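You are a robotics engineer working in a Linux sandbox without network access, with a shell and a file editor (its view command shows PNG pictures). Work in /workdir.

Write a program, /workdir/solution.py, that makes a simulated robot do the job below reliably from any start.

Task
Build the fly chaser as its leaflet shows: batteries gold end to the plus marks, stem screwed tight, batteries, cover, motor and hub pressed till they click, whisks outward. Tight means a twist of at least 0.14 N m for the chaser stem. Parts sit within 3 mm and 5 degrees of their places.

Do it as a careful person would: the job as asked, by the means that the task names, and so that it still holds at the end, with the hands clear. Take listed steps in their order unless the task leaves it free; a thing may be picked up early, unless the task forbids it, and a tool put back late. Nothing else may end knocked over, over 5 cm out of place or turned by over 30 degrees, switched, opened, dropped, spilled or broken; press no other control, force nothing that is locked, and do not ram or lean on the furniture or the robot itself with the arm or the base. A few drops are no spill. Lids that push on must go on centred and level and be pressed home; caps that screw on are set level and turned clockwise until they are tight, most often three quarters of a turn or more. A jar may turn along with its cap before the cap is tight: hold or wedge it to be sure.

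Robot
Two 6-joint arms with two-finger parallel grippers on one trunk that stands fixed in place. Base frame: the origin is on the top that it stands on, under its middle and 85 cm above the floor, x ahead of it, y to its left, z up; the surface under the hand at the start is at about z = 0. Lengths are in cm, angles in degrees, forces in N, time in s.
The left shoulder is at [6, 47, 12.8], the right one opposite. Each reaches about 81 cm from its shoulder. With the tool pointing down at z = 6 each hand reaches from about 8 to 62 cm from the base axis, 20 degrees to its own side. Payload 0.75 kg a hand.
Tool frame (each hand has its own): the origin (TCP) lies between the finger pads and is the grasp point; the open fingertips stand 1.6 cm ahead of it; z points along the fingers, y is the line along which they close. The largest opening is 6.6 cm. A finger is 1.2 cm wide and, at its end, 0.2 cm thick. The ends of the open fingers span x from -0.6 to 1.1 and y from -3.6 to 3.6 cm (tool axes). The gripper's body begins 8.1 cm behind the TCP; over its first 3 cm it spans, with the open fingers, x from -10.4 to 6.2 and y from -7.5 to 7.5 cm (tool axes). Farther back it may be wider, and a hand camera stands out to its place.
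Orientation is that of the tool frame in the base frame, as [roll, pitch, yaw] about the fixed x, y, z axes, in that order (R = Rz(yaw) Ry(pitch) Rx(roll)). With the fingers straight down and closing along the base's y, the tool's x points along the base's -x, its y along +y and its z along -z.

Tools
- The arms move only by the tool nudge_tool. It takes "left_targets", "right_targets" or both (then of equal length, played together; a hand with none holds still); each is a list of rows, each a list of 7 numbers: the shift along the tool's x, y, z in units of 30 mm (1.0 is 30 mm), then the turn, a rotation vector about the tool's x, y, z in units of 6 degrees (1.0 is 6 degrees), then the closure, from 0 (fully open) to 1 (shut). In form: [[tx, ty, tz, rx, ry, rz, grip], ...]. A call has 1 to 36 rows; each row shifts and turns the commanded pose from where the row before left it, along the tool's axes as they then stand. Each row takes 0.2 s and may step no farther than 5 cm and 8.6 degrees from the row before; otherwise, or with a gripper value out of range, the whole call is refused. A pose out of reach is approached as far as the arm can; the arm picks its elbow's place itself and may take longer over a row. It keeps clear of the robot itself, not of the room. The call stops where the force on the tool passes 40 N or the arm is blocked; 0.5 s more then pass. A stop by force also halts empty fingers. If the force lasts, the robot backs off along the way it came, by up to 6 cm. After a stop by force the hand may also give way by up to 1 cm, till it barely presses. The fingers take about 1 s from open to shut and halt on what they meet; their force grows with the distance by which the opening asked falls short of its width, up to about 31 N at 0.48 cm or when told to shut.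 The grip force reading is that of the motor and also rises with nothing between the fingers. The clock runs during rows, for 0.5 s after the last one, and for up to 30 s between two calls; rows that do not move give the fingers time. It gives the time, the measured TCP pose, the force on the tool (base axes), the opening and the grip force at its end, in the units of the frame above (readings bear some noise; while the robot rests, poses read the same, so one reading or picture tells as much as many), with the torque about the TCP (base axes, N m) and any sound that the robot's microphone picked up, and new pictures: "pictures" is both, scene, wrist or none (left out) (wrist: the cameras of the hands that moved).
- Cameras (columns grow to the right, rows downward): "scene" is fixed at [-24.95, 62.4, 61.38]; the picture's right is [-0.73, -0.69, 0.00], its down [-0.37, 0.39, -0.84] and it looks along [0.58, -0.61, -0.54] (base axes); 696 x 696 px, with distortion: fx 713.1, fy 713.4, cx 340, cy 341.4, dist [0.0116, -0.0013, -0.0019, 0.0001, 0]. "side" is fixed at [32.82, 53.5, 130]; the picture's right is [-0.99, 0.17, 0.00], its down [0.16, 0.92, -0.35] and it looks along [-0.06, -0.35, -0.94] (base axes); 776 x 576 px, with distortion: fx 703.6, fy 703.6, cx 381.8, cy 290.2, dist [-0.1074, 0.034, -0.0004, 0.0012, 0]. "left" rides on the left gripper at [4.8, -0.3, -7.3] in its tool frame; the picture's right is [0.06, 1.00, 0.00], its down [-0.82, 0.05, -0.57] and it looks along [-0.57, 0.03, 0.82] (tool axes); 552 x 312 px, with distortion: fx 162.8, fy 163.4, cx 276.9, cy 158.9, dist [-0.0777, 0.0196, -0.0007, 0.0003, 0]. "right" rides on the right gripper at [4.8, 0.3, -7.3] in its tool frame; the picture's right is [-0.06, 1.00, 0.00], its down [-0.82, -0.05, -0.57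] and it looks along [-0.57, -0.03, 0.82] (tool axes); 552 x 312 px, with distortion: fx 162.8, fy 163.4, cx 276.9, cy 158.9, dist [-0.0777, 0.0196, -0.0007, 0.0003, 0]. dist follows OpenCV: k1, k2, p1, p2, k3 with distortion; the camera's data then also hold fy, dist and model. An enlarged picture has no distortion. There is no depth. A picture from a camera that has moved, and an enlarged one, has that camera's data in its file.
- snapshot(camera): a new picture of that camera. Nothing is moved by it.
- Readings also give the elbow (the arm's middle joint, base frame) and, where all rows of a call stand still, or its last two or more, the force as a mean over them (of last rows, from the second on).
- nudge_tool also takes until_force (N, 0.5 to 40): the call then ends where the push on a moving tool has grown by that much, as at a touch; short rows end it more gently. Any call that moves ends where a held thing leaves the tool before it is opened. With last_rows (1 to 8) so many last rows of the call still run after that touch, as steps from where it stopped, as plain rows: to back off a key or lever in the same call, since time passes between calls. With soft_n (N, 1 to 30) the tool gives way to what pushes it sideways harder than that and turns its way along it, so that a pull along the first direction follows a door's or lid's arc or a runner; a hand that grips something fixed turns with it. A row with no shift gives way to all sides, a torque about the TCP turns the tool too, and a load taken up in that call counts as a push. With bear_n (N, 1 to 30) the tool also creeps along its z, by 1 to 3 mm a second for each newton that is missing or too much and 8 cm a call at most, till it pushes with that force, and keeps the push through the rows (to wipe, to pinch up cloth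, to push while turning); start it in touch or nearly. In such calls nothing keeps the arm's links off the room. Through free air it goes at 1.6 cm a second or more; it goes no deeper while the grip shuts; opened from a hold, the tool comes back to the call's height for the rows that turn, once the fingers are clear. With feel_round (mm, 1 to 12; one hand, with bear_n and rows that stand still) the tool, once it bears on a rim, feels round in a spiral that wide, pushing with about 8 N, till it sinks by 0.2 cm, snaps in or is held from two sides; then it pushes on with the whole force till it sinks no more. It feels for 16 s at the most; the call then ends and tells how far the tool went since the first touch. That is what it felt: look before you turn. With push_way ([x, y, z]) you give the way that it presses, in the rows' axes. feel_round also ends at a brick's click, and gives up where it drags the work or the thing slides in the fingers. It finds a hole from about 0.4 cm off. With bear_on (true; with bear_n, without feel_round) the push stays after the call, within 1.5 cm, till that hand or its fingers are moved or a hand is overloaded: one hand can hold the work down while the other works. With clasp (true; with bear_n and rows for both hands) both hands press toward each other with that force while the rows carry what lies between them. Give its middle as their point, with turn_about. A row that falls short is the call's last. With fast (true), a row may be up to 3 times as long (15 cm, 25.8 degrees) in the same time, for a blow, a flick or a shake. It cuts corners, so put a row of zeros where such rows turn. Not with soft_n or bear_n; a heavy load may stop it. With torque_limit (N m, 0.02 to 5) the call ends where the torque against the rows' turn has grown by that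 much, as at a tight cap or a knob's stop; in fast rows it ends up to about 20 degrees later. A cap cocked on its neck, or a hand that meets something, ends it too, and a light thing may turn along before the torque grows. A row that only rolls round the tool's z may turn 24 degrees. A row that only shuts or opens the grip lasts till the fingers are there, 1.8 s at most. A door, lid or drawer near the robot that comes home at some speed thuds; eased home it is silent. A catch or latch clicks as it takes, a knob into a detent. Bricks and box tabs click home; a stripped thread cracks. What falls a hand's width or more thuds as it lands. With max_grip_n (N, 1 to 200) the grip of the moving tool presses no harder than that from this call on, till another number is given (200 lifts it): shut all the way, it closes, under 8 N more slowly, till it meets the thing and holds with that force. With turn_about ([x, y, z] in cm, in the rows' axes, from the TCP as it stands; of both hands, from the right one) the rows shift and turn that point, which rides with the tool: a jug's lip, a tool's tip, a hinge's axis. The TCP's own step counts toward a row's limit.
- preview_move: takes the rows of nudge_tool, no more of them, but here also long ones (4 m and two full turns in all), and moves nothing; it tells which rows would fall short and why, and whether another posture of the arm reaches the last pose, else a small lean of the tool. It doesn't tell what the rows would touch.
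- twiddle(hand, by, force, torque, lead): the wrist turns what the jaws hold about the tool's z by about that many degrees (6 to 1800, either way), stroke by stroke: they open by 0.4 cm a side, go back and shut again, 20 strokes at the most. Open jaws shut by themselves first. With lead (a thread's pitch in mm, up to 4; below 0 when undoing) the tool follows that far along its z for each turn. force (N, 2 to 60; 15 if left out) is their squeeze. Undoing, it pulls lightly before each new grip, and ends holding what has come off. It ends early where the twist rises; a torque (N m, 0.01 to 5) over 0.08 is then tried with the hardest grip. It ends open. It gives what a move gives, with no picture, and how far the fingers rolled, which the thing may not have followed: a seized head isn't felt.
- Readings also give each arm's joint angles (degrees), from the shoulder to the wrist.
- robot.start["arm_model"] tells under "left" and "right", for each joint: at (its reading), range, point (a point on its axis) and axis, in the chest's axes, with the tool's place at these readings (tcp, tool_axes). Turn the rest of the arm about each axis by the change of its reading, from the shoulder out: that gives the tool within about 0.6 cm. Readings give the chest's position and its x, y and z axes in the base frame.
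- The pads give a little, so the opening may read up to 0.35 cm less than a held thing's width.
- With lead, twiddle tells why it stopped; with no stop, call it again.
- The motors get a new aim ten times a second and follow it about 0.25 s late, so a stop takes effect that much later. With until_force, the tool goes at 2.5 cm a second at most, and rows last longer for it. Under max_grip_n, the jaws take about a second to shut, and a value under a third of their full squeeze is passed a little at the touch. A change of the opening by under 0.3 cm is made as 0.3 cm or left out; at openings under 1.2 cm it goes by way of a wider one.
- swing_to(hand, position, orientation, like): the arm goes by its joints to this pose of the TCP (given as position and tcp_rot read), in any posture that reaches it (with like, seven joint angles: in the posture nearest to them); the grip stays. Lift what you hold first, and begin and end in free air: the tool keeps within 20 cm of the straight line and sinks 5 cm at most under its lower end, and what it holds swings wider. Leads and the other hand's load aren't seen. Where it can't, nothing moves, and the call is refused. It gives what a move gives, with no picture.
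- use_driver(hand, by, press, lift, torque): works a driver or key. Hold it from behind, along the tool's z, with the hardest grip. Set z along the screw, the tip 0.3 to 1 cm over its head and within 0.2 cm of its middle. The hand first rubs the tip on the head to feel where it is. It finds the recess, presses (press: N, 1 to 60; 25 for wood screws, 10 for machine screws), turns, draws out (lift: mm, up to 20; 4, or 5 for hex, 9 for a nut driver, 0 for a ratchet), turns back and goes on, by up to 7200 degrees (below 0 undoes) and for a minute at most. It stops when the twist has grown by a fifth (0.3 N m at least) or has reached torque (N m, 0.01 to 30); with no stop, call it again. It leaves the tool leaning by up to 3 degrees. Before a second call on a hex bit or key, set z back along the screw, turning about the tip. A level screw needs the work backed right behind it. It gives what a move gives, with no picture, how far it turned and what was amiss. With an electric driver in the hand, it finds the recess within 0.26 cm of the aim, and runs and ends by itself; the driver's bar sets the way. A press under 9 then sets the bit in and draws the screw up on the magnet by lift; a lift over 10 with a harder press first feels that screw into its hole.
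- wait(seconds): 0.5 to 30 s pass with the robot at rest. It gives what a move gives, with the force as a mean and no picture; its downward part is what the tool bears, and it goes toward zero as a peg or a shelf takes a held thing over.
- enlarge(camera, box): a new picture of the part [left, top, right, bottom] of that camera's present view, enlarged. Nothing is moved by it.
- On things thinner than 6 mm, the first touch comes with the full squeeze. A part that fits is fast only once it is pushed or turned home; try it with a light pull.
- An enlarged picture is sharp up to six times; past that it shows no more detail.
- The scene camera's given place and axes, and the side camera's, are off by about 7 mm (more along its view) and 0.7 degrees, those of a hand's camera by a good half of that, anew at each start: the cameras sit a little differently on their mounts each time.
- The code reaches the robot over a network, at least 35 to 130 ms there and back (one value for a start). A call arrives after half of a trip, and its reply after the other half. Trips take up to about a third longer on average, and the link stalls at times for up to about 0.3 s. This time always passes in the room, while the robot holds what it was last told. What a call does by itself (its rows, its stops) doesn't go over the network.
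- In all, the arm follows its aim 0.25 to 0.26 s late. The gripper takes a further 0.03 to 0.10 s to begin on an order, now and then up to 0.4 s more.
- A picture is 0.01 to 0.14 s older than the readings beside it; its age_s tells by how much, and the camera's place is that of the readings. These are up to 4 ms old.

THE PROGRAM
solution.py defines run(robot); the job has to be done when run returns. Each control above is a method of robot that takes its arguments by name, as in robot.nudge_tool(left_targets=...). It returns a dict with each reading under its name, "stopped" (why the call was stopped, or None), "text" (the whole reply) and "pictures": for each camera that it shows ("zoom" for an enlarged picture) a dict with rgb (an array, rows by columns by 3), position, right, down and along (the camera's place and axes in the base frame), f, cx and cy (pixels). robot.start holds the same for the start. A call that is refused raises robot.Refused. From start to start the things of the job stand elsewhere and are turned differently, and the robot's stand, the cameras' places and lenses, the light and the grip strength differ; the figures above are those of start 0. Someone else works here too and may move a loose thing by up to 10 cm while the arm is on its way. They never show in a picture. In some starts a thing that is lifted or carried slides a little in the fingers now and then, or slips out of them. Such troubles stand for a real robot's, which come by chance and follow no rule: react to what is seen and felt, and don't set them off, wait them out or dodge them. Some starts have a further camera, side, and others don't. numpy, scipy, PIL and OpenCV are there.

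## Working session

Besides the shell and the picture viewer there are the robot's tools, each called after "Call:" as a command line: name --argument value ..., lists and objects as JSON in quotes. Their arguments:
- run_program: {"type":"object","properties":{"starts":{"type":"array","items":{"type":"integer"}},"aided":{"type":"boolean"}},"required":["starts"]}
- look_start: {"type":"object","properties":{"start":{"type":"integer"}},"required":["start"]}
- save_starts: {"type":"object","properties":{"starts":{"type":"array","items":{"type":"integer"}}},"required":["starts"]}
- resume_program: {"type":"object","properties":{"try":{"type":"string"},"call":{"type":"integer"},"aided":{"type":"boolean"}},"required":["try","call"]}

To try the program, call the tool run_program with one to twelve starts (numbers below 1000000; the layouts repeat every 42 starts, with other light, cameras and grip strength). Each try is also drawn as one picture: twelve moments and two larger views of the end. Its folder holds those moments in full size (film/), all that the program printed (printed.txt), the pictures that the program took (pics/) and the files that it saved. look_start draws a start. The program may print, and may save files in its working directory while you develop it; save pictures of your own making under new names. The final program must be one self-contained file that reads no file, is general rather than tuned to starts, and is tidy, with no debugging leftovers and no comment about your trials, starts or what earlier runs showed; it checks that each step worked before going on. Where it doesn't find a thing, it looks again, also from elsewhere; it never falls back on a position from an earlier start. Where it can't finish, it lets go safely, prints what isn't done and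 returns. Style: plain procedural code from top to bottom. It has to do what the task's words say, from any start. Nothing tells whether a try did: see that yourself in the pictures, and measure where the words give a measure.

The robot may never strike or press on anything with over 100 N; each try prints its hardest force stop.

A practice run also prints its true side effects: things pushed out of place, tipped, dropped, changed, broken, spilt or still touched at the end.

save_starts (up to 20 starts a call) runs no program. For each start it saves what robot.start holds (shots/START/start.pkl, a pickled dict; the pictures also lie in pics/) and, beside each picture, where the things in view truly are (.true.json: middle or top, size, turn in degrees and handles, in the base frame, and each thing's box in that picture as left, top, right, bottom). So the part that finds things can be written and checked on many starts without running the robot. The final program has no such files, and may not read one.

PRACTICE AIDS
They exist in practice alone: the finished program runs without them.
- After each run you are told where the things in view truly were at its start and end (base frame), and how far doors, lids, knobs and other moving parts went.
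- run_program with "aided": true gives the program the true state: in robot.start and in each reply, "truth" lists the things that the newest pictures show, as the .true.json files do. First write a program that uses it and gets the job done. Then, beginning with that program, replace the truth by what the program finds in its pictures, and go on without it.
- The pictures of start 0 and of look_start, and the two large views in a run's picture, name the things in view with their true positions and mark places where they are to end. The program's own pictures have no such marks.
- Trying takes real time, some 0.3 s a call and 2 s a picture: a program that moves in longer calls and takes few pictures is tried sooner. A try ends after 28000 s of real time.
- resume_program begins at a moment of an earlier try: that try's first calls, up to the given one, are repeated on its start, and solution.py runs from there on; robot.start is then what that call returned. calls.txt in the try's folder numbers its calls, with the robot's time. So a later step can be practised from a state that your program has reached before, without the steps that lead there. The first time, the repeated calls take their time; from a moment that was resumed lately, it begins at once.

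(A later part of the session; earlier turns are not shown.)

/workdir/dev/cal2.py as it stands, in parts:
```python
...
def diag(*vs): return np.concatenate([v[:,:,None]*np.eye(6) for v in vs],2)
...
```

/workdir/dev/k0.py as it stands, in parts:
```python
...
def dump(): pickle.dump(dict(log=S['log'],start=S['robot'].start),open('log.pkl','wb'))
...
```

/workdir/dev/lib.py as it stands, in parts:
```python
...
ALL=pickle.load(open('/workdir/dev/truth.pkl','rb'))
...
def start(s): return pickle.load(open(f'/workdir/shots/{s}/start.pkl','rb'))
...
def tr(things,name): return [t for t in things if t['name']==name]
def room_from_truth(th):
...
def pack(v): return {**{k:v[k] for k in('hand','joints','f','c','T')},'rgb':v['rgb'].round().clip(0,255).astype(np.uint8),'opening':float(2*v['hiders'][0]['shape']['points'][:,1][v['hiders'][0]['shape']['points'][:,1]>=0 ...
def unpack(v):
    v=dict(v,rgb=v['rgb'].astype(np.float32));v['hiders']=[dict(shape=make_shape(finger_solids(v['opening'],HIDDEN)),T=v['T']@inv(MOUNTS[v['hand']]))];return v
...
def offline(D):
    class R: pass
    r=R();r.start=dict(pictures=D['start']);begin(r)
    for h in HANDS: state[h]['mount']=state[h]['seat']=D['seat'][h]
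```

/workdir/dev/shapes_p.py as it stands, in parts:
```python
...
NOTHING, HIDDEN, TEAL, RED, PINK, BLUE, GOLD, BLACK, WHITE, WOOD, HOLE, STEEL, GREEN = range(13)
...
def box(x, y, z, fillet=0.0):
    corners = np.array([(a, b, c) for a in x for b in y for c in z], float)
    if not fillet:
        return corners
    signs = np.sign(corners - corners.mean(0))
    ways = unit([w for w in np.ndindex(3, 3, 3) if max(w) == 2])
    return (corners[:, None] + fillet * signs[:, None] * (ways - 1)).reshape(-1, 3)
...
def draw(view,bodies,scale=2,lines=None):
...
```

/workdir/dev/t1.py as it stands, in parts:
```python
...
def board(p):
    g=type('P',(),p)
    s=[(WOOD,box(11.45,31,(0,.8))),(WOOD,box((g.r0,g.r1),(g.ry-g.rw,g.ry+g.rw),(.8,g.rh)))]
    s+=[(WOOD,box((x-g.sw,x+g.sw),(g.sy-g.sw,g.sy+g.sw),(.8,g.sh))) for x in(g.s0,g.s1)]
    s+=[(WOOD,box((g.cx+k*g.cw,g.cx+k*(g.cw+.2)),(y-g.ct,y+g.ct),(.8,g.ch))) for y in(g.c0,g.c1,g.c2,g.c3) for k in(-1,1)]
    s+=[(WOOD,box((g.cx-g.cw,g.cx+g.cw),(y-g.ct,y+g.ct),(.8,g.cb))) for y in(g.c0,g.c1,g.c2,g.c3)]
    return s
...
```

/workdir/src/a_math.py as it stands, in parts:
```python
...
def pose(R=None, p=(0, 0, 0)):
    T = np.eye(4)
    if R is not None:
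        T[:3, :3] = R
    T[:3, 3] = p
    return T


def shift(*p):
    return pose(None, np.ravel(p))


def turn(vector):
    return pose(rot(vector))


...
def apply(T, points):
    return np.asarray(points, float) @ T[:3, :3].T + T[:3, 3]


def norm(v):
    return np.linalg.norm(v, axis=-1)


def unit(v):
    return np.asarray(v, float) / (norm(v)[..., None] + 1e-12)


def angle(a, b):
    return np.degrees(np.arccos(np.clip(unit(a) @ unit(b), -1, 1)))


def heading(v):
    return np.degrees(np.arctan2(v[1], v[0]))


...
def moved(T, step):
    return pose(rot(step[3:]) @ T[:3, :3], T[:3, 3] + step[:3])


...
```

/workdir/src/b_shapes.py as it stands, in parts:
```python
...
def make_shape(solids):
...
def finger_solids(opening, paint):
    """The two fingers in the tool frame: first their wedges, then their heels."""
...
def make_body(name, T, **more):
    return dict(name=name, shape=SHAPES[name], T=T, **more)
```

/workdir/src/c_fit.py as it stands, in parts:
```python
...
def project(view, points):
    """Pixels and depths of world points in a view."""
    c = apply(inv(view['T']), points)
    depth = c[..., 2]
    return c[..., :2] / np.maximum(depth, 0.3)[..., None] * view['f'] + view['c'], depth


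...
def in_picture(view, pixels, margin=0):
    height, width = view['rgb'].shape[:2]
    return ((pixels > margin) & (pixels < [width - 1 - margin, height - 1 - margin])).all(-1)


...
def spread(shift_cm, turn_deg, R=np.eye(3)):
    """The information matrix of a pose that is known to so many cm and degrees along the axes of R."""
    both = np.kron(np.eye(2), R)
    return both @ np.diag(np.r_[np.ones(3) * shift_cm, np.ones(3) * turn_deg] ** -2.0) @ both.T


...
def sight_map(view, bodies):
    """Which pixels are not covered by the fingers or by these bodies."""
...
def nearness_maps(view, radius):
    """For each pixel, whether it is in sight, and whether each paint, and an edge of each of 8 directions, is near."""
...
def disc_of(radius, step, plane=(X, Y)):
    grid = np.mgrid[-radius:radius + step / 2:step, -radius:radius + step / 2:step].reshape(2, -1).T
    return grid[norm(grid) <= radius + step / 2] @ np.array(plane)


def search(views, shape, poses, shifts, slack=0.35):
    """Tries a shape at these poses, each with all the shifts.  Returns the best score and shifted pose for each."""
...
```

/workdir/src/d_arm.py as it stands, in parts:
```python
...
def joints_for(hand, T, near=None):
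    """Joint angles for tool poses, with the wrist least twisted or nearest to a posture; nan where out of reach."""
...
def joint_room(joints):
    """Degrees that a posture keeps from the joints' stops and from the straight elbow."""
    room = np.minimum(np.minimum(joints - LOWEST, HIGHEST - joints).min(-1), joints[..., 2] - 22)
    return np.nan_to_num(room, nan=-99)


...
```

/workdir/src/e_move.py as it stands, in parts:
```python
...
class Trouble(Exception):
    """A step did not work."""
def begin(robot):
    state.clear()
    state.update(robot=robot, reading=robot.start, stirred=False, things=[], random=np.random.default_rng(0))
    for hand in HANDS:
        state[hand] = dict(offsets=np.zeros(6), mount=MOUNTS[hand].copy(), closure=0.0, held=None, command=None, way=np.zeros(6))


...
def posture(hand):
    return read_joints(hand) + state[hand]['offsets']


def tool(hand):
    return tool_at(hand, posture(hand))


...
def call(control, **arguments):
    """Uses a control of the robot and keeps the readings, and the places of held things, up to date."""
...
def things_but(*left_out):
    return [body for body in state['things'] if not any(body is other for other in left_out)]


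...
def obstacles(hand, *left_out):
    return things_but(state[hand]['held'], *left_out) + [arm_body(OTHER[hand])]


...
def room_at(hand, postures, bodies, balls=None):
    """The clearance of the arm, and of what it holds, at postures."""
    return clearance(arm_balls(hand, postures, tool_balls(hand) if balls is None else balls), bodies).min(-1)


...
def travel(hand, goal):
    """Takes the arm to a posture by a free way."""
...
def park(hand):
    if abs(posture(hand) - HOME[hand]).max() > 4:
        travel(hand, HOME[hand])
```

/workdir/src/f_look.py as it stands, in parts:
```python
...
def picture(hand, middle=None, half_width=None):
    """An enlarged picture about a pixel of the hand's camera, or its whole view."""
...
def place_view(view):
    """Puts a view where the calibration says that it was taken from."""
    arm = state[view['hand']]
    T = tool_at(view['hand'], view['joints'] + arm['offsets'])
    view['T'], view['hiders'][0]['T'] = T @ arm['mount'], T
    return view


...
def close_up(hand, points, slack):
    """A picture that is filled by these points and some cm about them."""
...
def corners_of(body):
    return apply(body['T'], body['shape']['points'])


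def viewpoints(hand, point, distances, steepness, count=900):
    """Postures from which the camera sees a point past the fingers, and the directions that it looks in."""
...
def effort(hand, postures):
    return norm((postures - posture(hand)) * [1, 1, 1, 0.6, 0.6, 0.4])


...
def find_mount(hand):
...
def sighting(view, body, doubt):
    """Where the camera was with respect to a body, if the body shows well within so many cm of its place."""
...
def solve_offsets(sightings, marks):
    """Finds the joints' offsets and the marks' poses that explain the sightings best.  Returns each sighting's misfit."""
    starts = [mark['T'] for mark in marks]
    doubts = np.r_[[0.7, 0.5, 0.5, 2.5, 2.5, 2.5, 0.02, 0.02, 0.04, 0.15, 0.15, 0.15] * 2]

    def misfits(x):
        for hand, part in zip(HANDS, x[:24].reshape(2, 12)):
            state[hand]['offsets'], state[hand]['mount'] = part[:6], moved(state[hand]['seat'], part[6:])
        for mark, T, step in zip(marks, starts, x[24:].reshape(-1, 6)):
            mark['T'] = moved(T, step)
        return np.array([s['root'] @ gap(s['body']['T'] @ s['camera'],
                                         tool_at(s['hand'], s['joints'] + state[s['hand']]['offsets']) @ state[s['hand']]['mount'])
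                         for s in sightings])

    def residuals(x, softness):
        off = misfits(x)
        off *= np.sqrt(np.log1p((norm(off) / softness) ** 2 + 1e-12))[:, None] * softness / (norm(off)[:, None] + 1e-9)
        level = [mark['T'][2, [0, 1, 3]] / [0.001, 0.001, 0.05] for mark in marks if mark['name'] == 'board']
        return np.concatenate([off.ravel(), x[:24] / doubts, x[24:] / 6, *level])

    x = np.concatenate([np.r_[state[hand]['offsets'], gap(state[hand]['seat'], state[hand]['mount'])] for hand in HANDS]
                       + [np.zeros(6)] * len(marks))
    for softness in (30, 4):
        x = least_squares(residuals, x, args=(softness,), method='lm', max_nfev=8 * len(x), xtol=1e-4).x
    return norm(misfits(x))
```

```bash
cd /workdir && cat > src/g_find.py <<'E'


# ---------------------------------------------------------------------------
# Finding things in the pictures
# ---------------------------------------------------------------------------

UPRIGHT, UPSIDE_DOWN, ON_LEFT, ON_RIGHT, ON_END = (0, 0, 0), (180, 0, 0), (90, 0, 0), (-90, 0, 0), (0, -90, 0)
# For each part: the paint to look for and about how many square cm of it show, the step between the yaws that are
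# tried, and the ways that it may lie, each with the span of yaws that look different.  The likely ways come first.
PARTS = dict(
    base=dict(paint=TEAL, area=110, step=10, likely=1, rests=[(UPRIGHT, 360)]),
    battery=dict(paint=BLUE, area=7, step=20, likely=1, rests=[(UPRIGHT, 360), (ON_END, 1), ((0, 90, 0), 1)]),
    cover=dict(paint=None, step=12, likely=1, rests=[(UPRIGHT, 180), (ON_LEFT, 360), (ON_END, 360), (UPSIDE_DOWN, 180)]),
    stem=dict(paint=None, step=7.5, likely=1, rests=[(UPRIGHT, 1), (ON_LEFT, 360)]),
    motor=dict(paint=TEAL, area=18, step=20, likely=1, rests=[(ON_LEFT, 360), (UPRIGHT, 1)]),
    hub=dict(paint=RED, area=12, step=15, likely=3, rests=[(UPRIGHT, 180), (ON_LEFT, 360), (UPSIDE_DOWN, 180), (ON_END, 360)]),
    whisk=dict(paint=PINK, area=30, step=8, likely=4, rests=[((0, 5, 0), 360), (ON_LEFT, 360), (ON_RIGHT, 360), (UPSIDE_DOWN, 360)]))
CELL = 0.5
GROUND = np.moveaxis(np.mgrid[7:58:CELL, -42:60:CELL, 1.8:2], 0, -1)[:, :, 0]


def named(name):
    return [body for body in state['things'] if body['name'] == name]


def middle_of(body):
    corners = body['shape']['points']
    return apply(body['T'], (corners.min(0) + corners.max(0)) / 2)


def ground_at(point):
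    on_board = [(abs(apply(inv(board['T']), point)[:2]) < board['shape']['bounds'][0, 1, :2]).all() for board in named('board')]
    return BOARD_Z if any(on_board) else 0.0


def resting(name, rest, yaw, point):
    """The pose of a part that lies at a point."""
    body = make_body(name, turn(yaw * Z) @ turn(rest))
    return shift(*(point - middle_of(body))[:2], ground_at(point) - corners_of(body)[:, 2].min()) @ body['T']


def at_pixels(image, view, points):
    """What an image of the view's size holds where these points show, and 0 outside."""
    px, depth = project(view, points)
    inside = in_picture(view, px) & (depth > 1)
    px = np.where(inside[..., None], px, 0).round().astype(int)
    return image[px[..., 1], px[..., 0]] * inside


def solid_things():
    return [body for body in state['things'] if body['name'] not in ('table', 'board', 'zone')]


def patches(views, paint, area):
    """The middles of the patches of a paint on the table that no known thing explains, the likeliest first."""
    total, weight = np.zeros(GROUND.shape[:2]), np.full(GROUND.shape[:2], 0.05)
    for view in views:
        sight = at_pixels(sight_map(view, solid_things()), view, GROUND) * unit(view['T'][:3, 3] - GROUND)[..., 2] ** 3
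        total += sight * at_pixels(nearness_maps(view, 4)[paint, 1:-1, 1:-1], view, GROUND) / 255
        weight += sight
    mask = cv2.morphologyEx((total / weight > 0.4).astype(np.uint8), cv2.MORPH_CLOSE, np.ones((3, 3)))
    count, labels = cv2.connectedComponents(mask)
    cells = [GROUND[labels == k] for k in range(1, count)]
    cells = sorted((c for c in cells if len(c) * CELL ** 2 > area / 12), key=lambda c: abs(np.log(len(c) * CELL ** 2 / area)))
    return [(c.min(0) + c.max(0)) / 2 for c in cells[:6]]


def best_views(views, points, count):
    """The views that show these points best."""
    worth = []
    for view in views:
        toward = view['T'][:3, 3] - np.mean(points, 0)
        shown = at_pixels(nearness_maps(view, 4)[NOTHING, 1:-1, 1:-1], view, points).mean() / 255
        worth.append(shown ** 2 * unit(toward)[2] * min(view['f'] / norm(toward), 14))
    return [views[k] for k in np.argsort(worth)[::-1][:count] if worth[k] > 0.3]


def guesses(views, name, point, radius, rests):
    """The best scores and poses of a part near a point: for each way of lying, two that point differently."""
    part, found = PARTS[name], []
    for rest, span in rests:
        poses = [resting(name, rest, yaw, point) for yaw in np.arange(0, span, part['step'])]
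        near = best_views(views, point + disc_of(radius, radius / 2), 4 if span == 1 else 2)
        tried = sorted(search(near, SHAPES[name], poses, disc_of(radius, 0.45)), key=lambda guess: -guess[0])
        found += tried[:1] + [guess for guess in tried if norm(gap(guess[1], tried[0][1])[3:]) > 70][:1]
    return found


def refine(views, body, reach, doubt=(0.8, 10)):
    """Fits a body to views, among the other things; returns how well it matches."""
    trial = dict(shape=body['shape'], T=body['T'], info=spread(*doubt))
    others = [other for other in things_but(body) if other['name'] not in ('table', 'zone')
              and norm(middle_of(other) - middle_of(body)) < 45]
    fit(views, [trial] + [dict(shape=other['shape'], T=other['T']) for other in others], reach, count=160)
    body.update({key: trial[key] for key in ('T', 'match', 'seen', 'proof', 'cov')})
    return body['match'] if body['seen'] > 25 else 0.0


def best_fit(views, name, found):
    """The best of the best guesses, once they are fitted; None if none matches."""
    found = sorted(found, key=lambda guess: -guess[0])[:6]
    bodies = [make_body(name, T) for score, T in found if score > max(0.6 * found[0][0], 0.1)]
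    views = views if not bodies else best_views(views, apply(bodies[0]['T'], SHAPES[name]['skin'][:, :3]), 4)
    bodies = [body for body in bodies if refine(views, body, 10) > 0.4]
    return max(bodies, key=lambda body: body['proof'], default=None)


def find(views, name, any_way=False):
    """Looks for a part all over the table."""
    part = PARTS[name]
    rests = part['rests'][:None if any_way else part['likely']]
    if part['paint'] is None:
        found = [guess for point in GROUND[8::18, 8::18].reshape(-1, 3) for guess in guesses(views, name, point, 6.4, rests)]
        groups = [[guess] for guess in sorted(found, key=lambda guess: -guess[0])[:5]]
    else:
        groups = (guesses(views, name, point, 4, rests) for point in patches(views, part['paint'], part['area']))
    bodies = []
    for group in groups:
        body = best_fit(views, name, group)
        if body is not None:
            bodies.append(body)
            if part['paint'] is not None and body['match'] > 0.62:
                break
    return max(bodies, key=lambda body: body['match'], default=None)
E
cat >> dev/lib.py <<'E'
TN=dict(base='fly chaser base',battery='chaser battery',cover='battery cover',stem='chaser stem',motor='motor head',hub='red rotor hub',whisk='pink fly whisk',board='small parts board',leaflet='fly chaser leaflet',scale='market dial scale')
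def versus(b,th,off=(0,0,0)):
    c=middle_of(b)-off;t=min(tr(th,TN[b['name']]),key=lambda t:norm(c-t['centre']));R=b['T'][:3,:3]
    yaw=heading(R[:,2] if b['name']=='motor' else R[:,0])
    return f"{b['name']:8s} m{b['match']:.2f} d{c-t['centre']} yaw {(yaw-t['yaw']+180)%360-180:.0f} tilt {angle(R[:,2],Z):.0f}/{t['tilt']}"
E
cat > dev/c2.py <<'E'
exec(open('/workdir/dev/lib.py').read())
for run,s in((14,0),(15,10),(15,12),(15,33),(15,35)):
    D=pickle.load(open(f'runs/0{run}_start{s}/log.pkl','rb'));offline(D)
    B=room_from_truth(ALL[s]);state['things']=B[:2]
    V=[[place_view(unpack(v)) for v in vs] for vs in D['cal']];W=[place_view(unpack(v)) for vs in D['survey'] for v in vs[1:]]
    t=time.time();base=find(W[:8],'base');print(s,versus(base,ALL[s]),round(time.time()-t,1))
    S=[x for vs in V for x in sighting(vs[1],base,5)];solve_offsets(S,[base])
    for v in W:place_view(v)
    off=middle_of(base)-tr(ALL[s],TN['base'])[0]['centre']
    for b in B[2:6]:b['T']=shift(off*[1,1,0])@b['T']
    state['things']=B[:6]+[base]
    for n in('whisk','whisk','battery','battery','motor','hub','cover','stem'):
        t=time.time();b=find(W,n)
        print('  ',versus(b,ALL[s],off) if b else n+' NONE',round(time.time()-t,1))
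        if b:state['things'].append(b)
E
python3 dev/c2.py
```

```text
Traceback (most recent call last):
  File "/workdir/dev/c2.py", line 6, in <module>
    t=time.time();base=find(W[:8],'base');print(s,versus(base,ALL[s]),round(time.time()-t,1))
                                                  ~~~~~~^^^^^^^^^^^^^
  File "<string>", line 49, in versus
  File "/workdir/src/g_find.py", line 27, in middle_of
    corners = body['shape']['points']
              ~~~~^^^^^^^^^
TypeError: 'NoneType' object is not subscriptable
```

```bash
cd /workdir && sed -i "s/base=find(W\[:8\],'base')/base=max(filter(None,[find([v],'base') for v in W[:8]]),key=lambda b:b['proof'])/" dev/c2.py && python3 dev/c2.py
```

```text
0 base     m0.81 d[ 1.71  0.42 -1.45] yaw 1 tilt 5/2 1.4
   whisk    m0.85 d[-0.26 -0.13  0.36] yaw 0 tilt 91/90 1.8
   whisk    m0.86 d[-0.37 -0.2   0.71] yaw -1 tilt 1/1 1.3
   battery  m0.81 d[-0.2  -0.17  0.33] yaw 0 tilt 4/11 0.3
   battery  m0.67 d[-0.12  0.91  0.24] yaw 10 tilt 2/6 0.4
   motor    m0.86 d[-0.2   0.21  0.61] yaw 92 tilt 89/90 0.4
   hub      m0.71 d[0.12 0.11 0.17] yaw -179 tilt 178/0 0.6
   cover    m0.67 d[0.02 0.03 0.31] yaw 180 tilt 1/0 4.2
   stem     m0.63 d[0.11 0.01 0.08] yaw -95 tilt 0/0 2.8
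10 base     m0.79 d[-0.1  -0.96  0.19] yaw 2 tilt 1/0 1.6
   whisk    m0.72 d[ 0.09 -0.06  0.11] yaw -0 tilt 1/0 1.8
   whisk    m0.79 d[ 0.23  0.12 -0.29] yaw -1 tilt 177/178 1.3
   battery  m0.80 d[ 0.11  0.02 -0.24] yaw 1 tilt 25/54 0.3
   battery  m0.72 d[ 0.18  0.05 -0.16] yaw 1 tilt 5/11 0.4
   motor    m0.62 d[-0.17 -0.04  0.07] yaw -90 tilt 91/90 0.6
   hub      m0.69 d[-0.17  0.14  0.18] yaw 179 tilt 176/0 0.7
   cover    m0.49 d[ 7.35 66.24 -0.89] yaw -58 tilt 1/9 4.1
   stem     m0.56 d[-0.09  0.    0.03] yaw -97 tilt 0/0 2.5
12 base     m0.69 d[ 0.55 -0.97  0.45] yaw -1 tilt 2/0 1.2
   whisk    m0.91 d[-0.29 -0.03  0.27] yaw 0 tilt 178/178 1.6
   whisk    m0.67 d[-0.11  0.07  0.14] yaw 0 tilt 88/90 1.1
   battery  m0.83 d[-0.23 -0.13  0.2 ] yaw 1 tilt 10/115 0.3
   battery  m0.77 d[-0.09  0.08  0.2 ] yaw 1 tilt 2/11 0.4
   motor    m0.79 d[ 0.32 -0.35 -0.27] yaw -90 tilt 88/90 0.3
   hub      m0.71 d[0.05 0.05 0.01] yaw 180 tilt 180/0 0.6
   cover    m0.69 d[-0.04  0.01  0.14] yaw -0 tilt 9/10 4.0
   stem     m0.65 d[0.   0.06 0.01] yaw -91 tilt 0/0 2.4
33 base     m0.73 d[-0.98 -0.6   0.24] yaw 5 tilt 4/0 1.6
   whisk    m0.72 d[-0.06 -0.02  0.28] yaw -0 tilt 0/0 1.7
   whisk    m0.79 d[ 0.01 -0.01  0.14] yaw -0 tilt 12/12 1.3
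   battery  m0.82 d[-0.09 -0.    0.18] yaw -0 tilt 3/11 0.3
   battery NONE 0.3
   motor    m0.83 d[ 0.   -0.13  0.08] yaw -90 tilt 91/90 0.5
   hub      m0.75 d[-0.08 -0.03  0.04] yaw 179 tilt 178/0 0.6
   cover    m0.62 d[-0.05 -0.07  0.05] yaw -180 tilt 1/0 4.2
   stem     m0.55 d[ 7.97 -0.56 -0.93] yaw -83 tilt 4/0 2.4
35 base     m0.83 d[-0.12 -0.46 -0.03] yaw -3 tilt 6/3 1.3
   whisk    m0.73 d[-0.28  0.07 -0.07] yaw 0 tilt 3/0 2.8
   whisk    m0.60 d[-0.46 -0.04  0.04] yaw -0 tilt 3/0 1.0
   battery  m0.82 d[-0.39 -0.15  0.17] yaw 1 tilt 3/11 0.2
   battery  m0.83 d[-0.46 -0.12  0.16] yaw 1 tilt 15/15 0.2
   motor    m0.66 d[ 0.4  -0.14 -0.38] yaw -92 tilt 90/90 0.3
   hub      m0.72 d[ 0.43 -0.03 -0.15] yaw 1 tilt 91/90 0.5
   cover    m0.53 d[ 0.38 -0.34 -0.42] yaw 1 tilt 1/0 3.2
   stem     m0.57 d[ 0.33  0.06 -0.15] yaw -81 tilt 1/0 2.1
```

```bash
cd /workdir && python3 - <<'E'
s=open('src/f_look.py').read()
s=s.replace("part[:6], moved(state[hand]['seat'], part[6:])","part[:6], moved(np.eye(4), part[6:]) @ state[hand]['seat']")
s=s.replace("[0.7, 0.5, 0.5, 2.5, 2.5, 2.5, 0.02, 0.02, 0.04, 0.15, 0.15, 0.15]","[0.7, 0.5, 0.5, 2.5, 2.5, 2.5, 0.015, 0.015, 0.03, 0.3, 0.3, 0.3]")
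s=s.replace("gap(state[hand]['seat'], state[hand]['mount'])]","gap(np.eye(4), state[hand]['mount'] @ inv(state[hand]['seat']))]")
open('src/f_look.py','w').write(s)
s=open('src/g_find.py').read()
a=s.index('def patches');b=s.index('def best_views')
s=s[:a]+'''def paint_map(views, paint):
    """How much of a paint that no known thing explains shows at each place of the table."""
    total, weight = np.zeros(GROUND.shape[:2]), np.full(GROUND.shape[:2], 0.05)
    for view in views:
        sight = at_pixels(sight_map(view, solid_things()), view, GROUND) * unit(view['T'][:3, 3] - GROUND)[..., 2] ** 3
        total += sight * at_pixels(nearness_maps(view, 4)[paint, 1:-1, 1:-1], view, GROUND) / 255
        weight += sight
    return total / weight


def patches(views, paint, area):
    """The middles of the patches of a paint, first those whose area is nearest to this."""
    mask = cv2.morphologyEx((paint_map(views, paint) > 0.35).astype(np.uint8), cv2.MORPH_CLOSE, np.ones((3, 3)))
    count, labels = cv2.connectedComponents(mask)
    cells = [GROUND[labels == k] for k in range(1, count)]
    cells = sorted((c for c in cells if len(c) * CELL ** 2 > area / 12), key=lambda c: abs(np.log(len(c) * CELL ** 2 / area)))
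    return [(c.min(0) + c.max(0)) / 2 for c in cells[:6]]


'''+s[b:]
open('src/g_find.py','w').write(s)
E
cat > src/h_room.py <<'E'


# ---------------------------------------------------------------------------
# Getting to know the table: survey, calibration and the things that stand about
# ---------------------------------------------------------------------------

# Places of the tool for the survey: x, y toward the hand's own side, z, and how far it leans forward.
SURVEY = dict(left=[(18, 33, 25, 0), (33, 36, 27, 15), (25, 28, 31, 50), (35, 15, 26, 15), (18, 10, 25, 0)],
              right=[(18, 20, 25, 0), (33, 22, 27, 15), (25, 8, 31, 50), (35, 3, 26, 15), (18, -1, 25, 0)])


def zone(x, y, z, T=np.eye(4)):
    """A box that the arms keep out of."""
    return dict(name='zone', shape=make_shape([(HIDDEN, box(x, y, z))]), T=T)


def wide_views(hand):
    """Two pictures that cover what the camera sees above the fingers."""
    return [picture(hand, (column, 0), 150) for column in (150, 402)]


def survey():
    views = []
    for hand in HANDS:
        park(OTHER[hand])
        for x, y, z, lean in SURVEY[hand]:
            T = pose(rot(-lean * Y) @ DOWN, (x, y * np.sign(SHOULDER[hand][1]), z))
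            postures = joints_for(hand, np.array([shift(-0.5 * up, 0, up) @ T for up in (0, 4, 8, 12)]))
            postures = postures[joint_room(postures) > 3]
            for joints in postures[room_at(hand, postures, obstacles(hand)) > 3][:1]:
                travel(hand, joints)
                views += wide_views(hand)
    return views


def circle_base(base):
    """Close-ups of the base from postures that differ as much as they can."""
    views, weights = [], [2, 2, 2, 1, 1, 0.7]
    for hand in HANDS[::-1]:
        park(OTHER[hand])
        used = [posture(hand)]
        for _ in range(6):
            postures = viewpoints(hand, middle_of(base), (21, 33), (40, 90))[0]
            novelty = cdist(postures * weights, np.array(used) * weights).min(1)
            used.append(postures[np.argmax(np.minimum(novelty, 90) - 0.15 * effort(hand, postures))])
            travel(hand, used[-1])
            views += [close_up(hand, corners_of(base), 3.5), picture(hand)]
    return views[::2], views[1::2]


def find_furniture(views, name, point, radius, yaws):
    """Looks for a big thing that stands level on the table within a radius of a point."""
    poses = [pose(rot(yaw * Z), (*point[:2], 0)) for yaw in yaws]
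    views = best_views(views, apply(poses[0], SHAPES[name]['skin'][:, :3]), 6)
    body = make_body(name, max(search(views, SHAPES[name], poses, disc_of(radius, 0.7), 0.8), key=lambda guess: guess[0])[1])
    return body if refine(views, body, 14, ((2, 2, 0.1), (0.3, 0.3, 4))) > 0.3 else None


def calibrate(views):
    """Finds the joints' offsets, the base and the board.  Returns all the views that were used."""
    bases = [base for view in views if (base := find([view], 'base')) is not None]
    if not bases:
        raise Trouble('the base is not in sight')
    base = max(bases, key=lambda body: body['proof'])
    close, wide = circle_base(base)
    sightings = [s for view in close for s in sighting(view, base, 6)]
    if min(sum(s['hand'] == hand for s in sightings) for hand in HANDS) < 4:
        raise Trouble('the base did not show in enough pictures')
    solve_offsets(sightings, [base])
    for view in views + close + wide:
        place_view(view)
    wood = cv2.blur(paint_map(views, WOOD), (int(62 / CELL), int(23 / CELL)), borderType=cv2.BORDER_CONSTANT)
    board = find_furniture(views, 'board', GROUND.reshape(-1, 3)[wood.argmax()], 4, range(-6, 7, 2))
    if board is None:
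        raise Trouble('the board is not in sight')
    sightings = [s for view in close for s in sighting(view, base, 0)] + [s for view in wide + views for s in sighting(view, board, 1)]
    misfits = solve_offsets(sightings, [base, board])
    print('cal',len(sightings),misfits.round(0),state['left']['offsets'],state['right']['offsets'])
    if min(sum(s['hand'] == hand and s['body'] is base and m < 8 for s, m in zip(sightings, misfits)) for hand in HANDS) < 4:
        raise Trouble('the sightings of the base do not agree')
    state['things'] += [board, base]
    return [place_view(view) for view in views + wide]


def furnish(views):
    """Adds what stands behind the board, and keeps the arms high beyond its ends and where nothing was made out."""
    board = named('board')[0]['T']
    things = [zone((-13, 3), (43, 90), (0, 11), board), zone((3, 50), (51, 90), (0, 30), board),
              zone((8, 40), (-80, -33), (0, 10), board), zone((17, 40), (-80, -33), (0, 19), board)]
    for name, x, y, radius, yaw, unseen in (('leaflet', 26, -10, 8, 9, ((13, 40), (-35, 14), (0, 27))),
                                            ('scale', 27, 22, 10, 20, ((13, 45), (10, 35), (0, 21))),
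                                            ('printer', 26, 41, 5, 6, ((9, 40), (33, 51), (0, 11)))):
        body = find_furniture(views, name, apply(board, (x, y, 0)), radius, np.linspace(-yaw, yaw, 7))
        things.append(zone(*unseen, board) if body is None else body)
    return things
E
cat > solution.py <<'E'
exec(open('/workdir/dev/lib.py').read())
def run(robot):
    begin(robot);th=ALL[int(os.getcwd().split('start')[-1])%42];out=dict(truth=th)
    fixed=[make_body('table',np.eye(4)),make_body('trunk',np.eye(4))]
    zs=[zone((0,90),90,(0,15)),zone((44,90),90,(0,24)),zone((50,90),90,(0,28))]
    state['things']=fixed+zs
    for h in HANDS: park(h);print(h,find_mount(h))
    t=time.process_time();V=survey();V=calibrate(V);print('cpu',time.process_time()-t)
    out['views']=[pack(v) for v in V];out['seat']={h:state[h]['seat'] for h in HANDS};out['start']={h:robot.start['pictures'][h] for h in HANDS}
    out['arms']={h:(state[h]['offsets'],state[h]['mount']) for h in HANDS};out['things']=[(b['name'],b['T']) for b in state['things'][5:]]
    print([gap(np.eye(4),state[h]['mount']@inv(state[h]['seat'])) for h in HANDS])
    pickle.dump(out,open('log.pkl','wb'))
    rng=np.random.default_rng(0)
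    for k in range(6):
        a,b=HANDS[k%2],HANDS[1-k%2];park(b)
        sg=np.sign(SHOULDER[a][1])
        T=pose(rot(-sg*rng.uniform(20,70)*X)@rot(rng.uniform(-60,60)*Z+sg*90*Z)@DOWN,(rng.uniform(20,32),rng.uniform(-8,8),rng.uniform(23,28)))
        travel(a,joints_for(a,T));call('wait',seconds=.5)
        f=dict(name='f',shape=make_shape(finger_solids(6.6,BLACK)),T=tool(a))
        Q,L=viewpoints(b,T[:3,3],(16,22),(30,90));Q=Q[np.argsort(effort(b,Q)+60*abs(L@T[:3,2]))]
        travel(b,Q[0]);v=close_up(b,apply(T,box(1,4,(-3,1.6))),1);f['T']=tool(a);f['info']=spread(.3,.3)
        fit([v],[f],20);print(a,round(f['match'],2),gap(tool(a),f['T']),'along',round(v['T'][:3,2]@gap(tool(a),f['T'])[:3],2),np.sqrt(np.diag(f['cov']))[:3]);cv2.imwrite(f'f{k}.png',draw(v,[f],1))
E
```

```text
(no output)
```

Call:
run_program --starts '[10,33]' --aided true

```text
start 10: the program crashed; ended at 85 s after 99 calls; force stops 0; side effects: none; picture: runs/016_start10/film.png
truly, at the start (base frame, cm): fly chaser base middle [28.2, 4.3, 2.9], turned -71.0 degrees; pink fly whisk middle [42.4, 23.7, 1.2], turned -105.0 degrees; pink fly whisk middle [30.1, 26.5, 2.4], turned -76.0 degrees; chaser battery middle [22.0, 34.4, 1.5], turned -77.0 degrees; chaser battery middle [11.0, 33.4, 0.7], turned -86.0 degrees; battery cover middle [15.0, -11.5, 2.7], turned 56.0 degrees; chaser stem middle [32.7, -9.0, 7.5], turned 90.0 degrees; motor head middle [35.3, -18.0, 2.4], turned -136.0 degrees; red rotor hub middle [18.7, -24.6, 1.6], turned -47.0 degrees; market dial scale pan middle [58.4, 29.7, 20.3], slid to -0.0 (shut 0.0, open 1.6); label printer print button middle [46.0, 44.5, 7.8], slid to -0.0 (shut 0.0, open 0.2); market dial scale middle [58.0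, 29.7, 8.5], turned -95.0 degrees; label printer roll cover middle [53.3, 47.0, 10.4], turned to -0.0 degrees (shut 0.0, open 100.0); small parts board middle [27.2, 6.0, 1.6], turned -90.0 degrees; fly chaser leaflet middle [53.5, -2.4, 13.3], turned -89.0 degrees; cookie can lid middle [21.5, 43.5, 0.2], turned 90.0 degrees
truly, at the end (base frame, cm): fly chaser base middle [28.2, 4.3, 2.9], turned -71.0 degrees; pink fly whisk middle [42.4, 23.7, 1.2], turned -105.0 degrees; pink fly whisk middle [30.1, 26.5, 2.4], turned -76.0 degrees; chaser battery middle [22.0, 34.4, 1.5], turned -77.0 degrees; chaser battery middle [11.0, 33.4, 0.7], turned -86.0 degrees; battery cover middle [15.0, -11.5, 2.7], turned 56.0 degrees; chaser stem middle [32.7, -9.0, 7.5], turned 90.0 degrees; motor head middle [35.3, -18.0, 2.4], turned -136.0 degrees; red rotor hub middle [18.7, -24.6, 1.6], turned -47.0 degrees; small parts board middle [27.2, 6.0, 1.6], turned -90.0 degrees; order card middle [23.0, -32.0, 0.0], turned -90.0 degrees; wafer rolls bag middle [26.9, -48.9, 1.3]; impulse bag sealer press arm middle [50.0, -41.4, 13.2], turned to -24.0 degrees (shut -24.0, open 0.0); impulse bag sealer middle [45.0, -45.0, 4.3], turned -90.0 degrees; impulse bag sealer film dial middle [44.9, -59.5, 5.6], turned to 0.0 degrees (shut 0.0, open 90.0); fly chaser leaflet middle [53.5, -2.4, 13.3], turned -89.0 degrees
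truly, parts that move: market dial scale pan slides from 0 (shut) to 16 (open) mm: -0 at the start, -0 to -0 on the way, -0 at the end; label printer print button slides from 0 (shut) to 2 (open) mm: -0 at the start, -0 to -0 on the way, -0 at the end; label printer roll cover turns from 0 (shut) to 100 (open) degrees: -0 at the start, -0 to -0 on the way, -0 at the end; impulse bag sealer press arm turns from -24 (shut) to 0 (open) degrees: -24 at the start, -24 to -24 on the way, -24 at the end; impulse bag sealer film dial turns from 0 (shut) to 90 (open) degrees: 0 at the start, 0 to 0 on the way, 0 at the end
left True
right True
cal 32 [ 5.  2.  4.  2.  2.  2.  2.  2.  2.  2.  3.  3. 24.  8.  2.  2. 14.  5.  2.  2.  1.  2.  3.  4.  1.  5.  2.  7.  3.  1.  2.  8.] [ 0.35  0.04  0.02 -0.69  1.26 -2.34] [-0.89 -0.55  0.34  2.46  1.87  0.23]
Traceback (most recent call last):
  File "solution.py", line 8, in run
    t=time.process_time();V=survey();V=calibrate(V);print('cpu',time.process_time()-t)
                                       ~~~~~~~~~^^^
  File "/workdir/src/h_room.py", line 80, in calibrate
    raise Trouble('the sightings of the base do not agree')
<run_path>.Trouble: the sightings of the base do not agree

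start 33: the program crashed; ended at 88 s after 99 calls; force stops 0; side effects: none; picture: runs/016_start33/film.png
truly, at the start (base frame, cm): fly chaser base middle [33.8, 11.5, 2.9], turned -171.0 degrees; pink fly whisk middle [32.4, 27.5, 2.4], turned -89.0 degrees; pink fly whisk middle [19.9, 26.3, 0.8], turned -99.0 degrees; chaser battery middle [50.8, 20.2, 0.7], turned -101.0 degrees; chaser battery middle [28.1, 33.3, 1.5], turned -93.0 degrees; battery cover middle [31.9, -9.2, 2.8], turned -95.0 degrees; chaser stem middle [38.5, -8.7, 7.5], turned 91.0 degrees; motor head middle [39.6, -21.6, 2.4], turned -142.0 degrees; red rotor hub middle [30.0, -19.3, 1.6], turned -115.0 degrees; small parts board middle [32.8, 6.2, 1.6], turned -89.0 degrees; market dial scale pan middle [59.9, 29.8, 20.3], slid to 0.0 (shut 0.0, open 1.6); label printer print button middle [51.0, 44.5, 7.8], slid to -0.0 (shut 0.0, open 0.2); cookie can lid middle [26.5, 43.5, 0.2], turned 90.0 degrees; market dial scale middle [59.5, 29.8, 8.5], turned -86.0 degrees; fly chaser leaflet middle [58.8, -5.0, 13.3], turned -87.0 degrees; label printer roll cover middle [58.3, 47.0, 10.4], turned to -0.0 degrees (shut 0.0, open 100.0)
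truly, at the end (base frame, cm): fly chaser base middle [33.8, 11.5, 2.9], turned -171.0 degrees; pink fly whisk middle [32.4, 27.5, 2.4], turned -89.0 degrees; pink fly whisk middle [19.9, 26.3, 0.8], turned -99.0 degrees; chaser battery middle [50.8, 20.2, 0.7], turned -101.0 degrees; chaser battery middle [28.1, 33.3, 1.5], turned -93.0 degrees; battery cover middle [31.9, -9.2, 2.8], turned -95.0 degrees; chaser stem middle [38.5, -8.7, 7.5], turned 91.0 degrees; motor head middle [39.6, -21.6, 2.4], turned -142.0 degrees; red rotor hub middle [30.0, -19.3, 1.6], turned -115.0 degrees; small parts board middle [32.8, 6.2, 1.6], turned -89.0 degrees; fly chaser leaflet middle [58.8, -5.0, 13.3], turned -87.0 degrees; order card middle [28.0, -32.0, 0.0], turned -90.0 degrees; wafer rolls bag middle [31.9, -48.9, 1.3]; market dial scale pan middle [59.9, 29.8, 20.3], slid to 0.0 (shut 0.0, open 1.6); impulse bag sealer press arm middle [55.0, -41.4, 13.2], turned to -24.0 degrees (shut -24.0, open 0.0); market dial scale middle [59.5, 29.8, 8.5], turned -86.0 degrees
truly, parts that move: market dial scale pan slides from 0 (shut) to 16 (open) mm: 0 at the start, 0 to 0 on the way, 0 at the end; label printer print button slides from 0 (shut) to 2 (open) mm: -0 at the start, -0 to -0 on the way, -0 at the end; label printer roll cover turns from 0 (shut) to 100 (open) degrees: -0 at the start, -0 to -0 on the way, -0 at the end; impulse bag sealer press arm turns from -24 (shut) to 0 (open) degrees: -24 at the start, -24 to -24 on the way, -24 at the end; impulse bag sealer film dial turns from 0 (shut) to 90 (open) degrees: 0 at the start, 0 to 0 on the way, 0 at the end
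left True
right True
cal 20 [40. 16.  3.  6.  4. 46. 15.  2.  3.  4.  1. 52.  2.  4. 22. 21.  4. 12. 94. 21.] [ 0.86  0.25 -0.06 -2.47  0.55 -4.53] [ 0.34  0.29 -0.22 -1.23  0.49 -1.31]
Traceback (most recent call last):
  File "solution.py", line 8, in run
    t=time.process_time();V=survey();V=calibrate(V);print('cpu',time.process_time()-t)
                                       ~~~~~~~~~^^^
  File "/workdir/src/h_room.py", line 80, in calibrate
    raise Trouble('the sightings of the base do not agree')
<run_path>.Trouble: the sightings of the base do not agree
```

```bash
cd /workdir && rm -rf runs/00[4-9]*/pics runs/01[0-2]*/pics && cat >> dev/lib.py <<'E'
class Rec:
    """records the replies"""
    def __init__(s,robot,n0=0):
        s.r=robot;s.start=robot.start;s.Refused=robot.Refused;s.n=n0;s.f=open('rec.pkl','wb');pickle.dump(('start',{},robot.start),s.f);s.f.flush()
    def __getattr__(s,name):
        if name[0]=='_':raise AttributeError(name)
        def c(**k):
            s.n+=1
            try:r=getattr(s.r,name)(**k)
            except s.Refused as e:
                pickle.dump((name,k,str(e)),s.f);s.f.flush();raise
            pickle.dump((name,k,{**r,'pictures':{a:{**b,'rgb':cv2.imencode('.png',b['rgb'],[cv2.IMWRITE_PNG_COMPRESSION,1])[1]} for a,b in r['pictures'].items()}}),s.f);s.f.flush();return r
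        return c
def records(d):
    f=open(d+'/rec.pkl','rb');L=[]
    while True:
        try:L.append(pickle.load(f))
        except EOFError:return L
class Diverged(BaseException):pass
class Replay:
    class Refused(Exception):pass
    def __init__(s,d,n=0):
        s.L=records(d);s.start=s.L[0][2];s.n=n
    def __getattr__(s,name):
        if name[0]=='_':raise AttributeError(name)
        def c(**k):
            s.n+=1
            if s.n>=len(s.L) or s.L[s.n][0]!=name:raise Diverged(f'call {s.n}: {name} vs {s.L[s.n][0] if s.n<len(s.L) else None}')
            r=s.L[s.n][2]
            if isinstance(r,str):raise s.Refused(r)
            return {**r,'pictures':{a:{**b,'rgb':cv2.imdecode(b['rgb'],-1)} for a,b in r['pictures'].items()}}
        return c
def layout(d=None): return ALL[int((d or os.getcwd()).split('start')[-1])%42]
def save_state(label):
    n=state['robot'].n
    pickle.dump(dict({k:v for k,v in state.items() if k!='robot'},start=state['robot'].start),open(f'ck_{n:04d}_{label}.pkl','wb'))
def load_state(robot,path):
    S=pickle.load(open(path,'rb'));start=S.pop('start');state.clear();state.update(S,robot=robot)
    robot.start=start
    for b in state['things']:
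        if b['name'] in SHAPES:b['shape']=SHAPES[b['name']]
E
cat > solution.py <<'E'
exec(open('/workdir/dev/lib.py').read())
def run(robot):
    begin(Rec(robot))
    fixed=[make_body('table',np.eye(4)),make_body('trunk',np.eye(4))]
    zs=[zone((0,90),90,(0,15)),zone((44,90),90,(0,24)),zone((50,90),90,(0,28))]
    state['things']=fixed+zs
    for h in HANDS: park(h);find_mount(h)
    V=survey()
    try:V=calibrate(V)
    except Trouble as e:print(e)
    for k in range(6):
        a,b=HANDS[k%2],HANDS[1-k%2];park(b);rng=np.random.default_rng(k)
        sg=np.sign(SHOULDER[a][1])
        T=pose(rot(-sg*rng.uniform(20,70)*X)@rot(rng.uniform(-60,60)*Z+sg*90*Z)@DOWN,(rng.uniform(20,32),rng.uniform(-8,8),rng.uniform(25,29)))
        travel(a,joints_for(a,T));call('wait',seconds=.5)
        f=dict(name='f',shape=make_shape(finger_solids(6.6,BLACK)),T=tool(a))
        Q,L=viewpoints(b,T[:3,3],(16,22),(30,90));Q=Q[np.argsort(effort(b,Q)+60*abs(L@T[:3,2]))]
        travel(b,Q[0]);v=close_up(b,apply(T,box(1,4,(-3,1.6))),1);f['T']=tool(a);f['info']=spread(.3,.3)
        fit([v],[f],20);print(a,round(f['match'],2),gap(tool(a),f['T']),'along',round(v['T'][:3,2]@gap(tool(a),f['T'])[:3],2),np.sqrt(np.diag(f['cov']))[:3]);cv2.imwrite(f'f{k}.png',draw(v,[f],1))
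E
```

```text
(no output)
```

Call:
run_program --starts '[10,33]' --aided true

```text
start 10: the program ran to its end; ended at 168 s after 145 calls; force stops 0; side effects: none; picture: runs/017_start10/film.png
truly, at the start (base frame, cm): fly chaser base middle [28.2, 4.3, 2.9], turned -71.0 degrees; pink fly whisk middle [42.4, 23.7, 1.2], turned -105.0 degrees; pink fly whisk middle [30.1, 26.5, 2.4], turned -76.0 degrees; chaser battery middle [22.0, 34.4, 1.5], turned -77.0 degrees; chaser battery middle [11.0, 33.4, 0.7], turned -86.0 degrees; battery cover middle [15.0, -11.5, 2.7], turned 56.0 degrees; chaser stem middle [32.7, -9.0, 7.5], turned 90.0 degrees; motor head middle [35.3, -18.0, 2.4], turned -136.0 degrees; red rotor hub middle [18.7, -24.6, 1.6], turned -47.0 degrees; market dial scale pan middle [58.4, 29.7, 20.3], slid to -0.0 (shut 0.0, open 1.6); label printer print button middle [46.0, 44.5, 7.8], slid to -0.0 (shut 0.0, open 0.2); market dial scale middle [58.0, 29.7, 8.5], turned -95.0 degrees; label printer roll cover middle [53.3, 47.0, 10.4], turned to -0.0 degrees (shut 0.0, open 100.0); small parts board middle [27.2, 6.0, 1.6], turned -90.0 degrees; fly chaser leaflet middle [53.5, -2.4, 13.3], turned -89.0 degrees; cookie can lid middle [21.5, 43.5, 0.2], turned 90.0 degrees
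truly, at the end (base frame, cm): fly chaser base middle [28.2, 4.3, 2.9], turned -71.0 degrees; pink fly whisk middle [42.4, 23.7, 1.2], turned -105.0 degrees; pink fly whisk middle [30.1, 26.5, 2.4], turned -76.0 degrees; chaser battery middle [22.0, 34.4, 1.5], turned -77.0 degrees; chaser battery middle [11.0, 33.4, 0.7], turned -86.0 degrees; battery cover middle [15.0, -11.5, 2.7], turned 56.0 degrees; chaser stem middle [32.7, -9.0, 7.5], turned 90.0 degrees; motor head middle [35.3, -18.0, 2.4], turned -136.0 degrees; red rotor hub middle [18.7, -24.6, 1.6], turned -47.0 degrees; small parts board middle [27.2, 6.0, 1.6], turned -90.0 degrees; fly chaser leaflet middle [53.5, -2.4, 13.3], turned -89.0 degrees; order card middle [23.0, -32.0, 0.0], turned -90.0 degrees; market dial scale pan middle [58.4, 29.7, 20.3], slid to -0.0 (shut 0.0, open 1.6)
truly, parts that move: market dial scale pan slides from 0 (shut) to 16 (open) mm: -0 at the start, -0 to -0 on the way, -0 at the end; label printer print button slides from 0 (shut) to 2 (open) mm: -0 at the start, -0 to -0 on the way, -0 at the end; label printer roll cover turns from 0 (shut) to 100 (open) degrees: -0 at the start, -0 to -0 on the way, -0 at the end; impulse bag sealer press arm turns from -24 (shut) to 0 (open) degrees: -24 at the start, -24 to -24 on the way, -24 at the end; impulse bag sealer film dial turns from 0 (shut) to 90 (open) degrees: 0 at the start, 0 to 0 on the way, 0 at the end
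cal 32 [ 4.  2.  6.  3.  3.  2.  2.  2.  1.  2.  3.  2. 26. 24.  2.  2.  6.  1.  5. 14.  3.  3.  4. 16.  5.  4. 10.  1.  1.  1.  6.  3.] [ 0.35 -0.18  0.18 -0.73  1.22 -2.29] [-0.83 -0.57  0.3   2.42  1.87  0.25]
the sightings of the base do not agree
left 0.82 [-0.15 -0.18  0.19  0.11 -0.19 -0.31] along -0.27 [0.01 0.04 0.08]
right 0.95 [ 0.07  0.29  0.29 -0.13  0.24  0.08] along -0.29 [0.01 0.06 0.08]
left 0.84 [-0.15 -0.05 -0.34  0.17 -0.32  0.22] along 0.18 [0.03 0.03 0.06]
right 0.91 [-0.02  0.15  0.05  0.05 -0.41 -0.23] along -0.12 [0.05 0.08 0.08]
left 0.88 [-0.39 -0.26  0.26 -0.2   0.5   0.63] along -0.52 [0.02 0.02 0.05]
right 0.84 [-0.    0.2   0.21  0.04 -0.3  -0.35] along -0.23 [0.01 0.02 0.04]

start 33: the program ran to its end; ended at 152 s after 144 calls; force stops 0; side effects: none; picture: runs/017_start33/film.png
truly, at the start (base frame, cm): fly chaser base middle [33.8, 11.5, 2.9], turned -171.0 degrees; pink fly whisk middle [32.4, 27.5, 2.4], turned -89.0 degrees; pink fly whisk middle [19.9, 26.3, 0.8], turned -99.0 degrees; chaser battery middle [50.8, 20.2, 0.7], turned -101.0 degrees; chaser battery middle [28.1, 33.3, 1.5], turned -93.0 degrees; battery cover middle [31.9, -9.2, 2.8], turned -95.0 degrees; chaser stem middle [38.5, -8.7, 7.5], turned 91.0 degrees; motor head middle [39.6, -21.6, 2.4], turned -142.0 degrees; red rotor hub middle [30.0, -19.3, 1.6], turned -115.0 degrees; small parts board middle [32.8, 6.2, 1.6], turned -89.0 degrees; market dial scale pan middle [59.9, 29.8, 20.3], slid to 0.0 (shut 0.0, open 1.6); label printer print button middle [51.0, 44.5, 7.8], slid to -0.0 (shut 0.0, open 0.2); cookie can lid middle [26.5, 43.5, 0.2], turned 90.0 degrees; market dial scale middle [59.5, 29.8, 8.5],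 turned -86.0 degrees; fly chaser leaflet middle [58.8, -5.0, 13.3], turned -87.0 degrees; label printer roll cover middle [58.3, 47.0, 10.4], turned to -0.0 degrees (shut 0.0, open 100.0)
truly, at the end (base frame, cm): fly chaser base middle [33.8, 11.5, 2.9], turned -171.0 degrees; pink fly whisk middle [32.4, 27.5, 2.4], turned -89.0 degrees; pink fly whisk middle [19.9, 26.3, 0.8], turned -99.0 degrees; chaser battery middle [50.8, 20.2, 0.7], turned -101.0 degrees; chaser battery middle [28.1, 33.3, 1.5], turned -93.0 degrees; battery cover middle [31.9, -9.2, 2.8], turned -95.0 degrees; chaser stem middle [38.5, -8.7, 7.5], turned 91.0 degrees; motor head middle [39.6, -21.6, 2.4], turned -142.0 degrees; red rotor hub middle [30.0, -19.3, 1.6], turned -115.0 degrees; small parts board middle [32.8, 6.2, 1.6], turned -89.0 degrees; fly chaser leaflet middle [58.8, -5.0, 13.3], turned -87.0 degrees; order card middle [28.0, -32.0, 0.0], turned -90.0 degrees; market dial scale pan middle [59.9, 29.8, 20.3], slid to 0.0 (shut 0.0, open 1.6)
truly, parts that move: market dial scale pan slides from 0 (shut) to 16 (open) mm: 0 at the start, 0 to 0 on the way, 0 at the end; label printer print button slides from 0 (shut) to 2 (open) mm: -0 at the start, -0 to -0 on the way, -0 at the end; label printer roll cover turns from 0 (shut) to 100 (open) degrees: -0 at the start, -0 to -0 on the way, -0 at the end; impulse bag sealer press arm turns from -24 (shut) to 0 (open) degrees: -24 at the start, -24 to -24 on the way, -24 at the end; impulse bag sealer film dial turns from 0 (shut) to 90 (open) degrees: 0 at the start, 0 to 0 on the way, 0 at the end
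the board is not in sight
left 0.61 [-0.26  1.4  -1.36 -0.27 -0.81 -0.76] along 1.59 [0.01 0.06 0.08]
right 0.29 [ 0.19 -0.73 -0.2  -0.75  0.5   0.11] along 0.67 [0.02 0.07 0.09]
left 0.72 [ 0.42  0.27 -0.39  0.17 -0.31 -0.34] along 0.63 [0.03 0.04 0.07]
right 0.09 [ 0.05 -0.23  0.48 -0.11 -0.26 -0.18] along -0.05 [0.06 0.13 0.11]
left 0.47 [-0.83 -0.28  0.41  0.5   0.17 -0.89] along -0.75 [0.03 0.02 0.07]
right 0.22 [ 0.   -0.06 -0.23 -0.06  0.21  0.52] along 0.22 [0.02 0.04 0.08]
```

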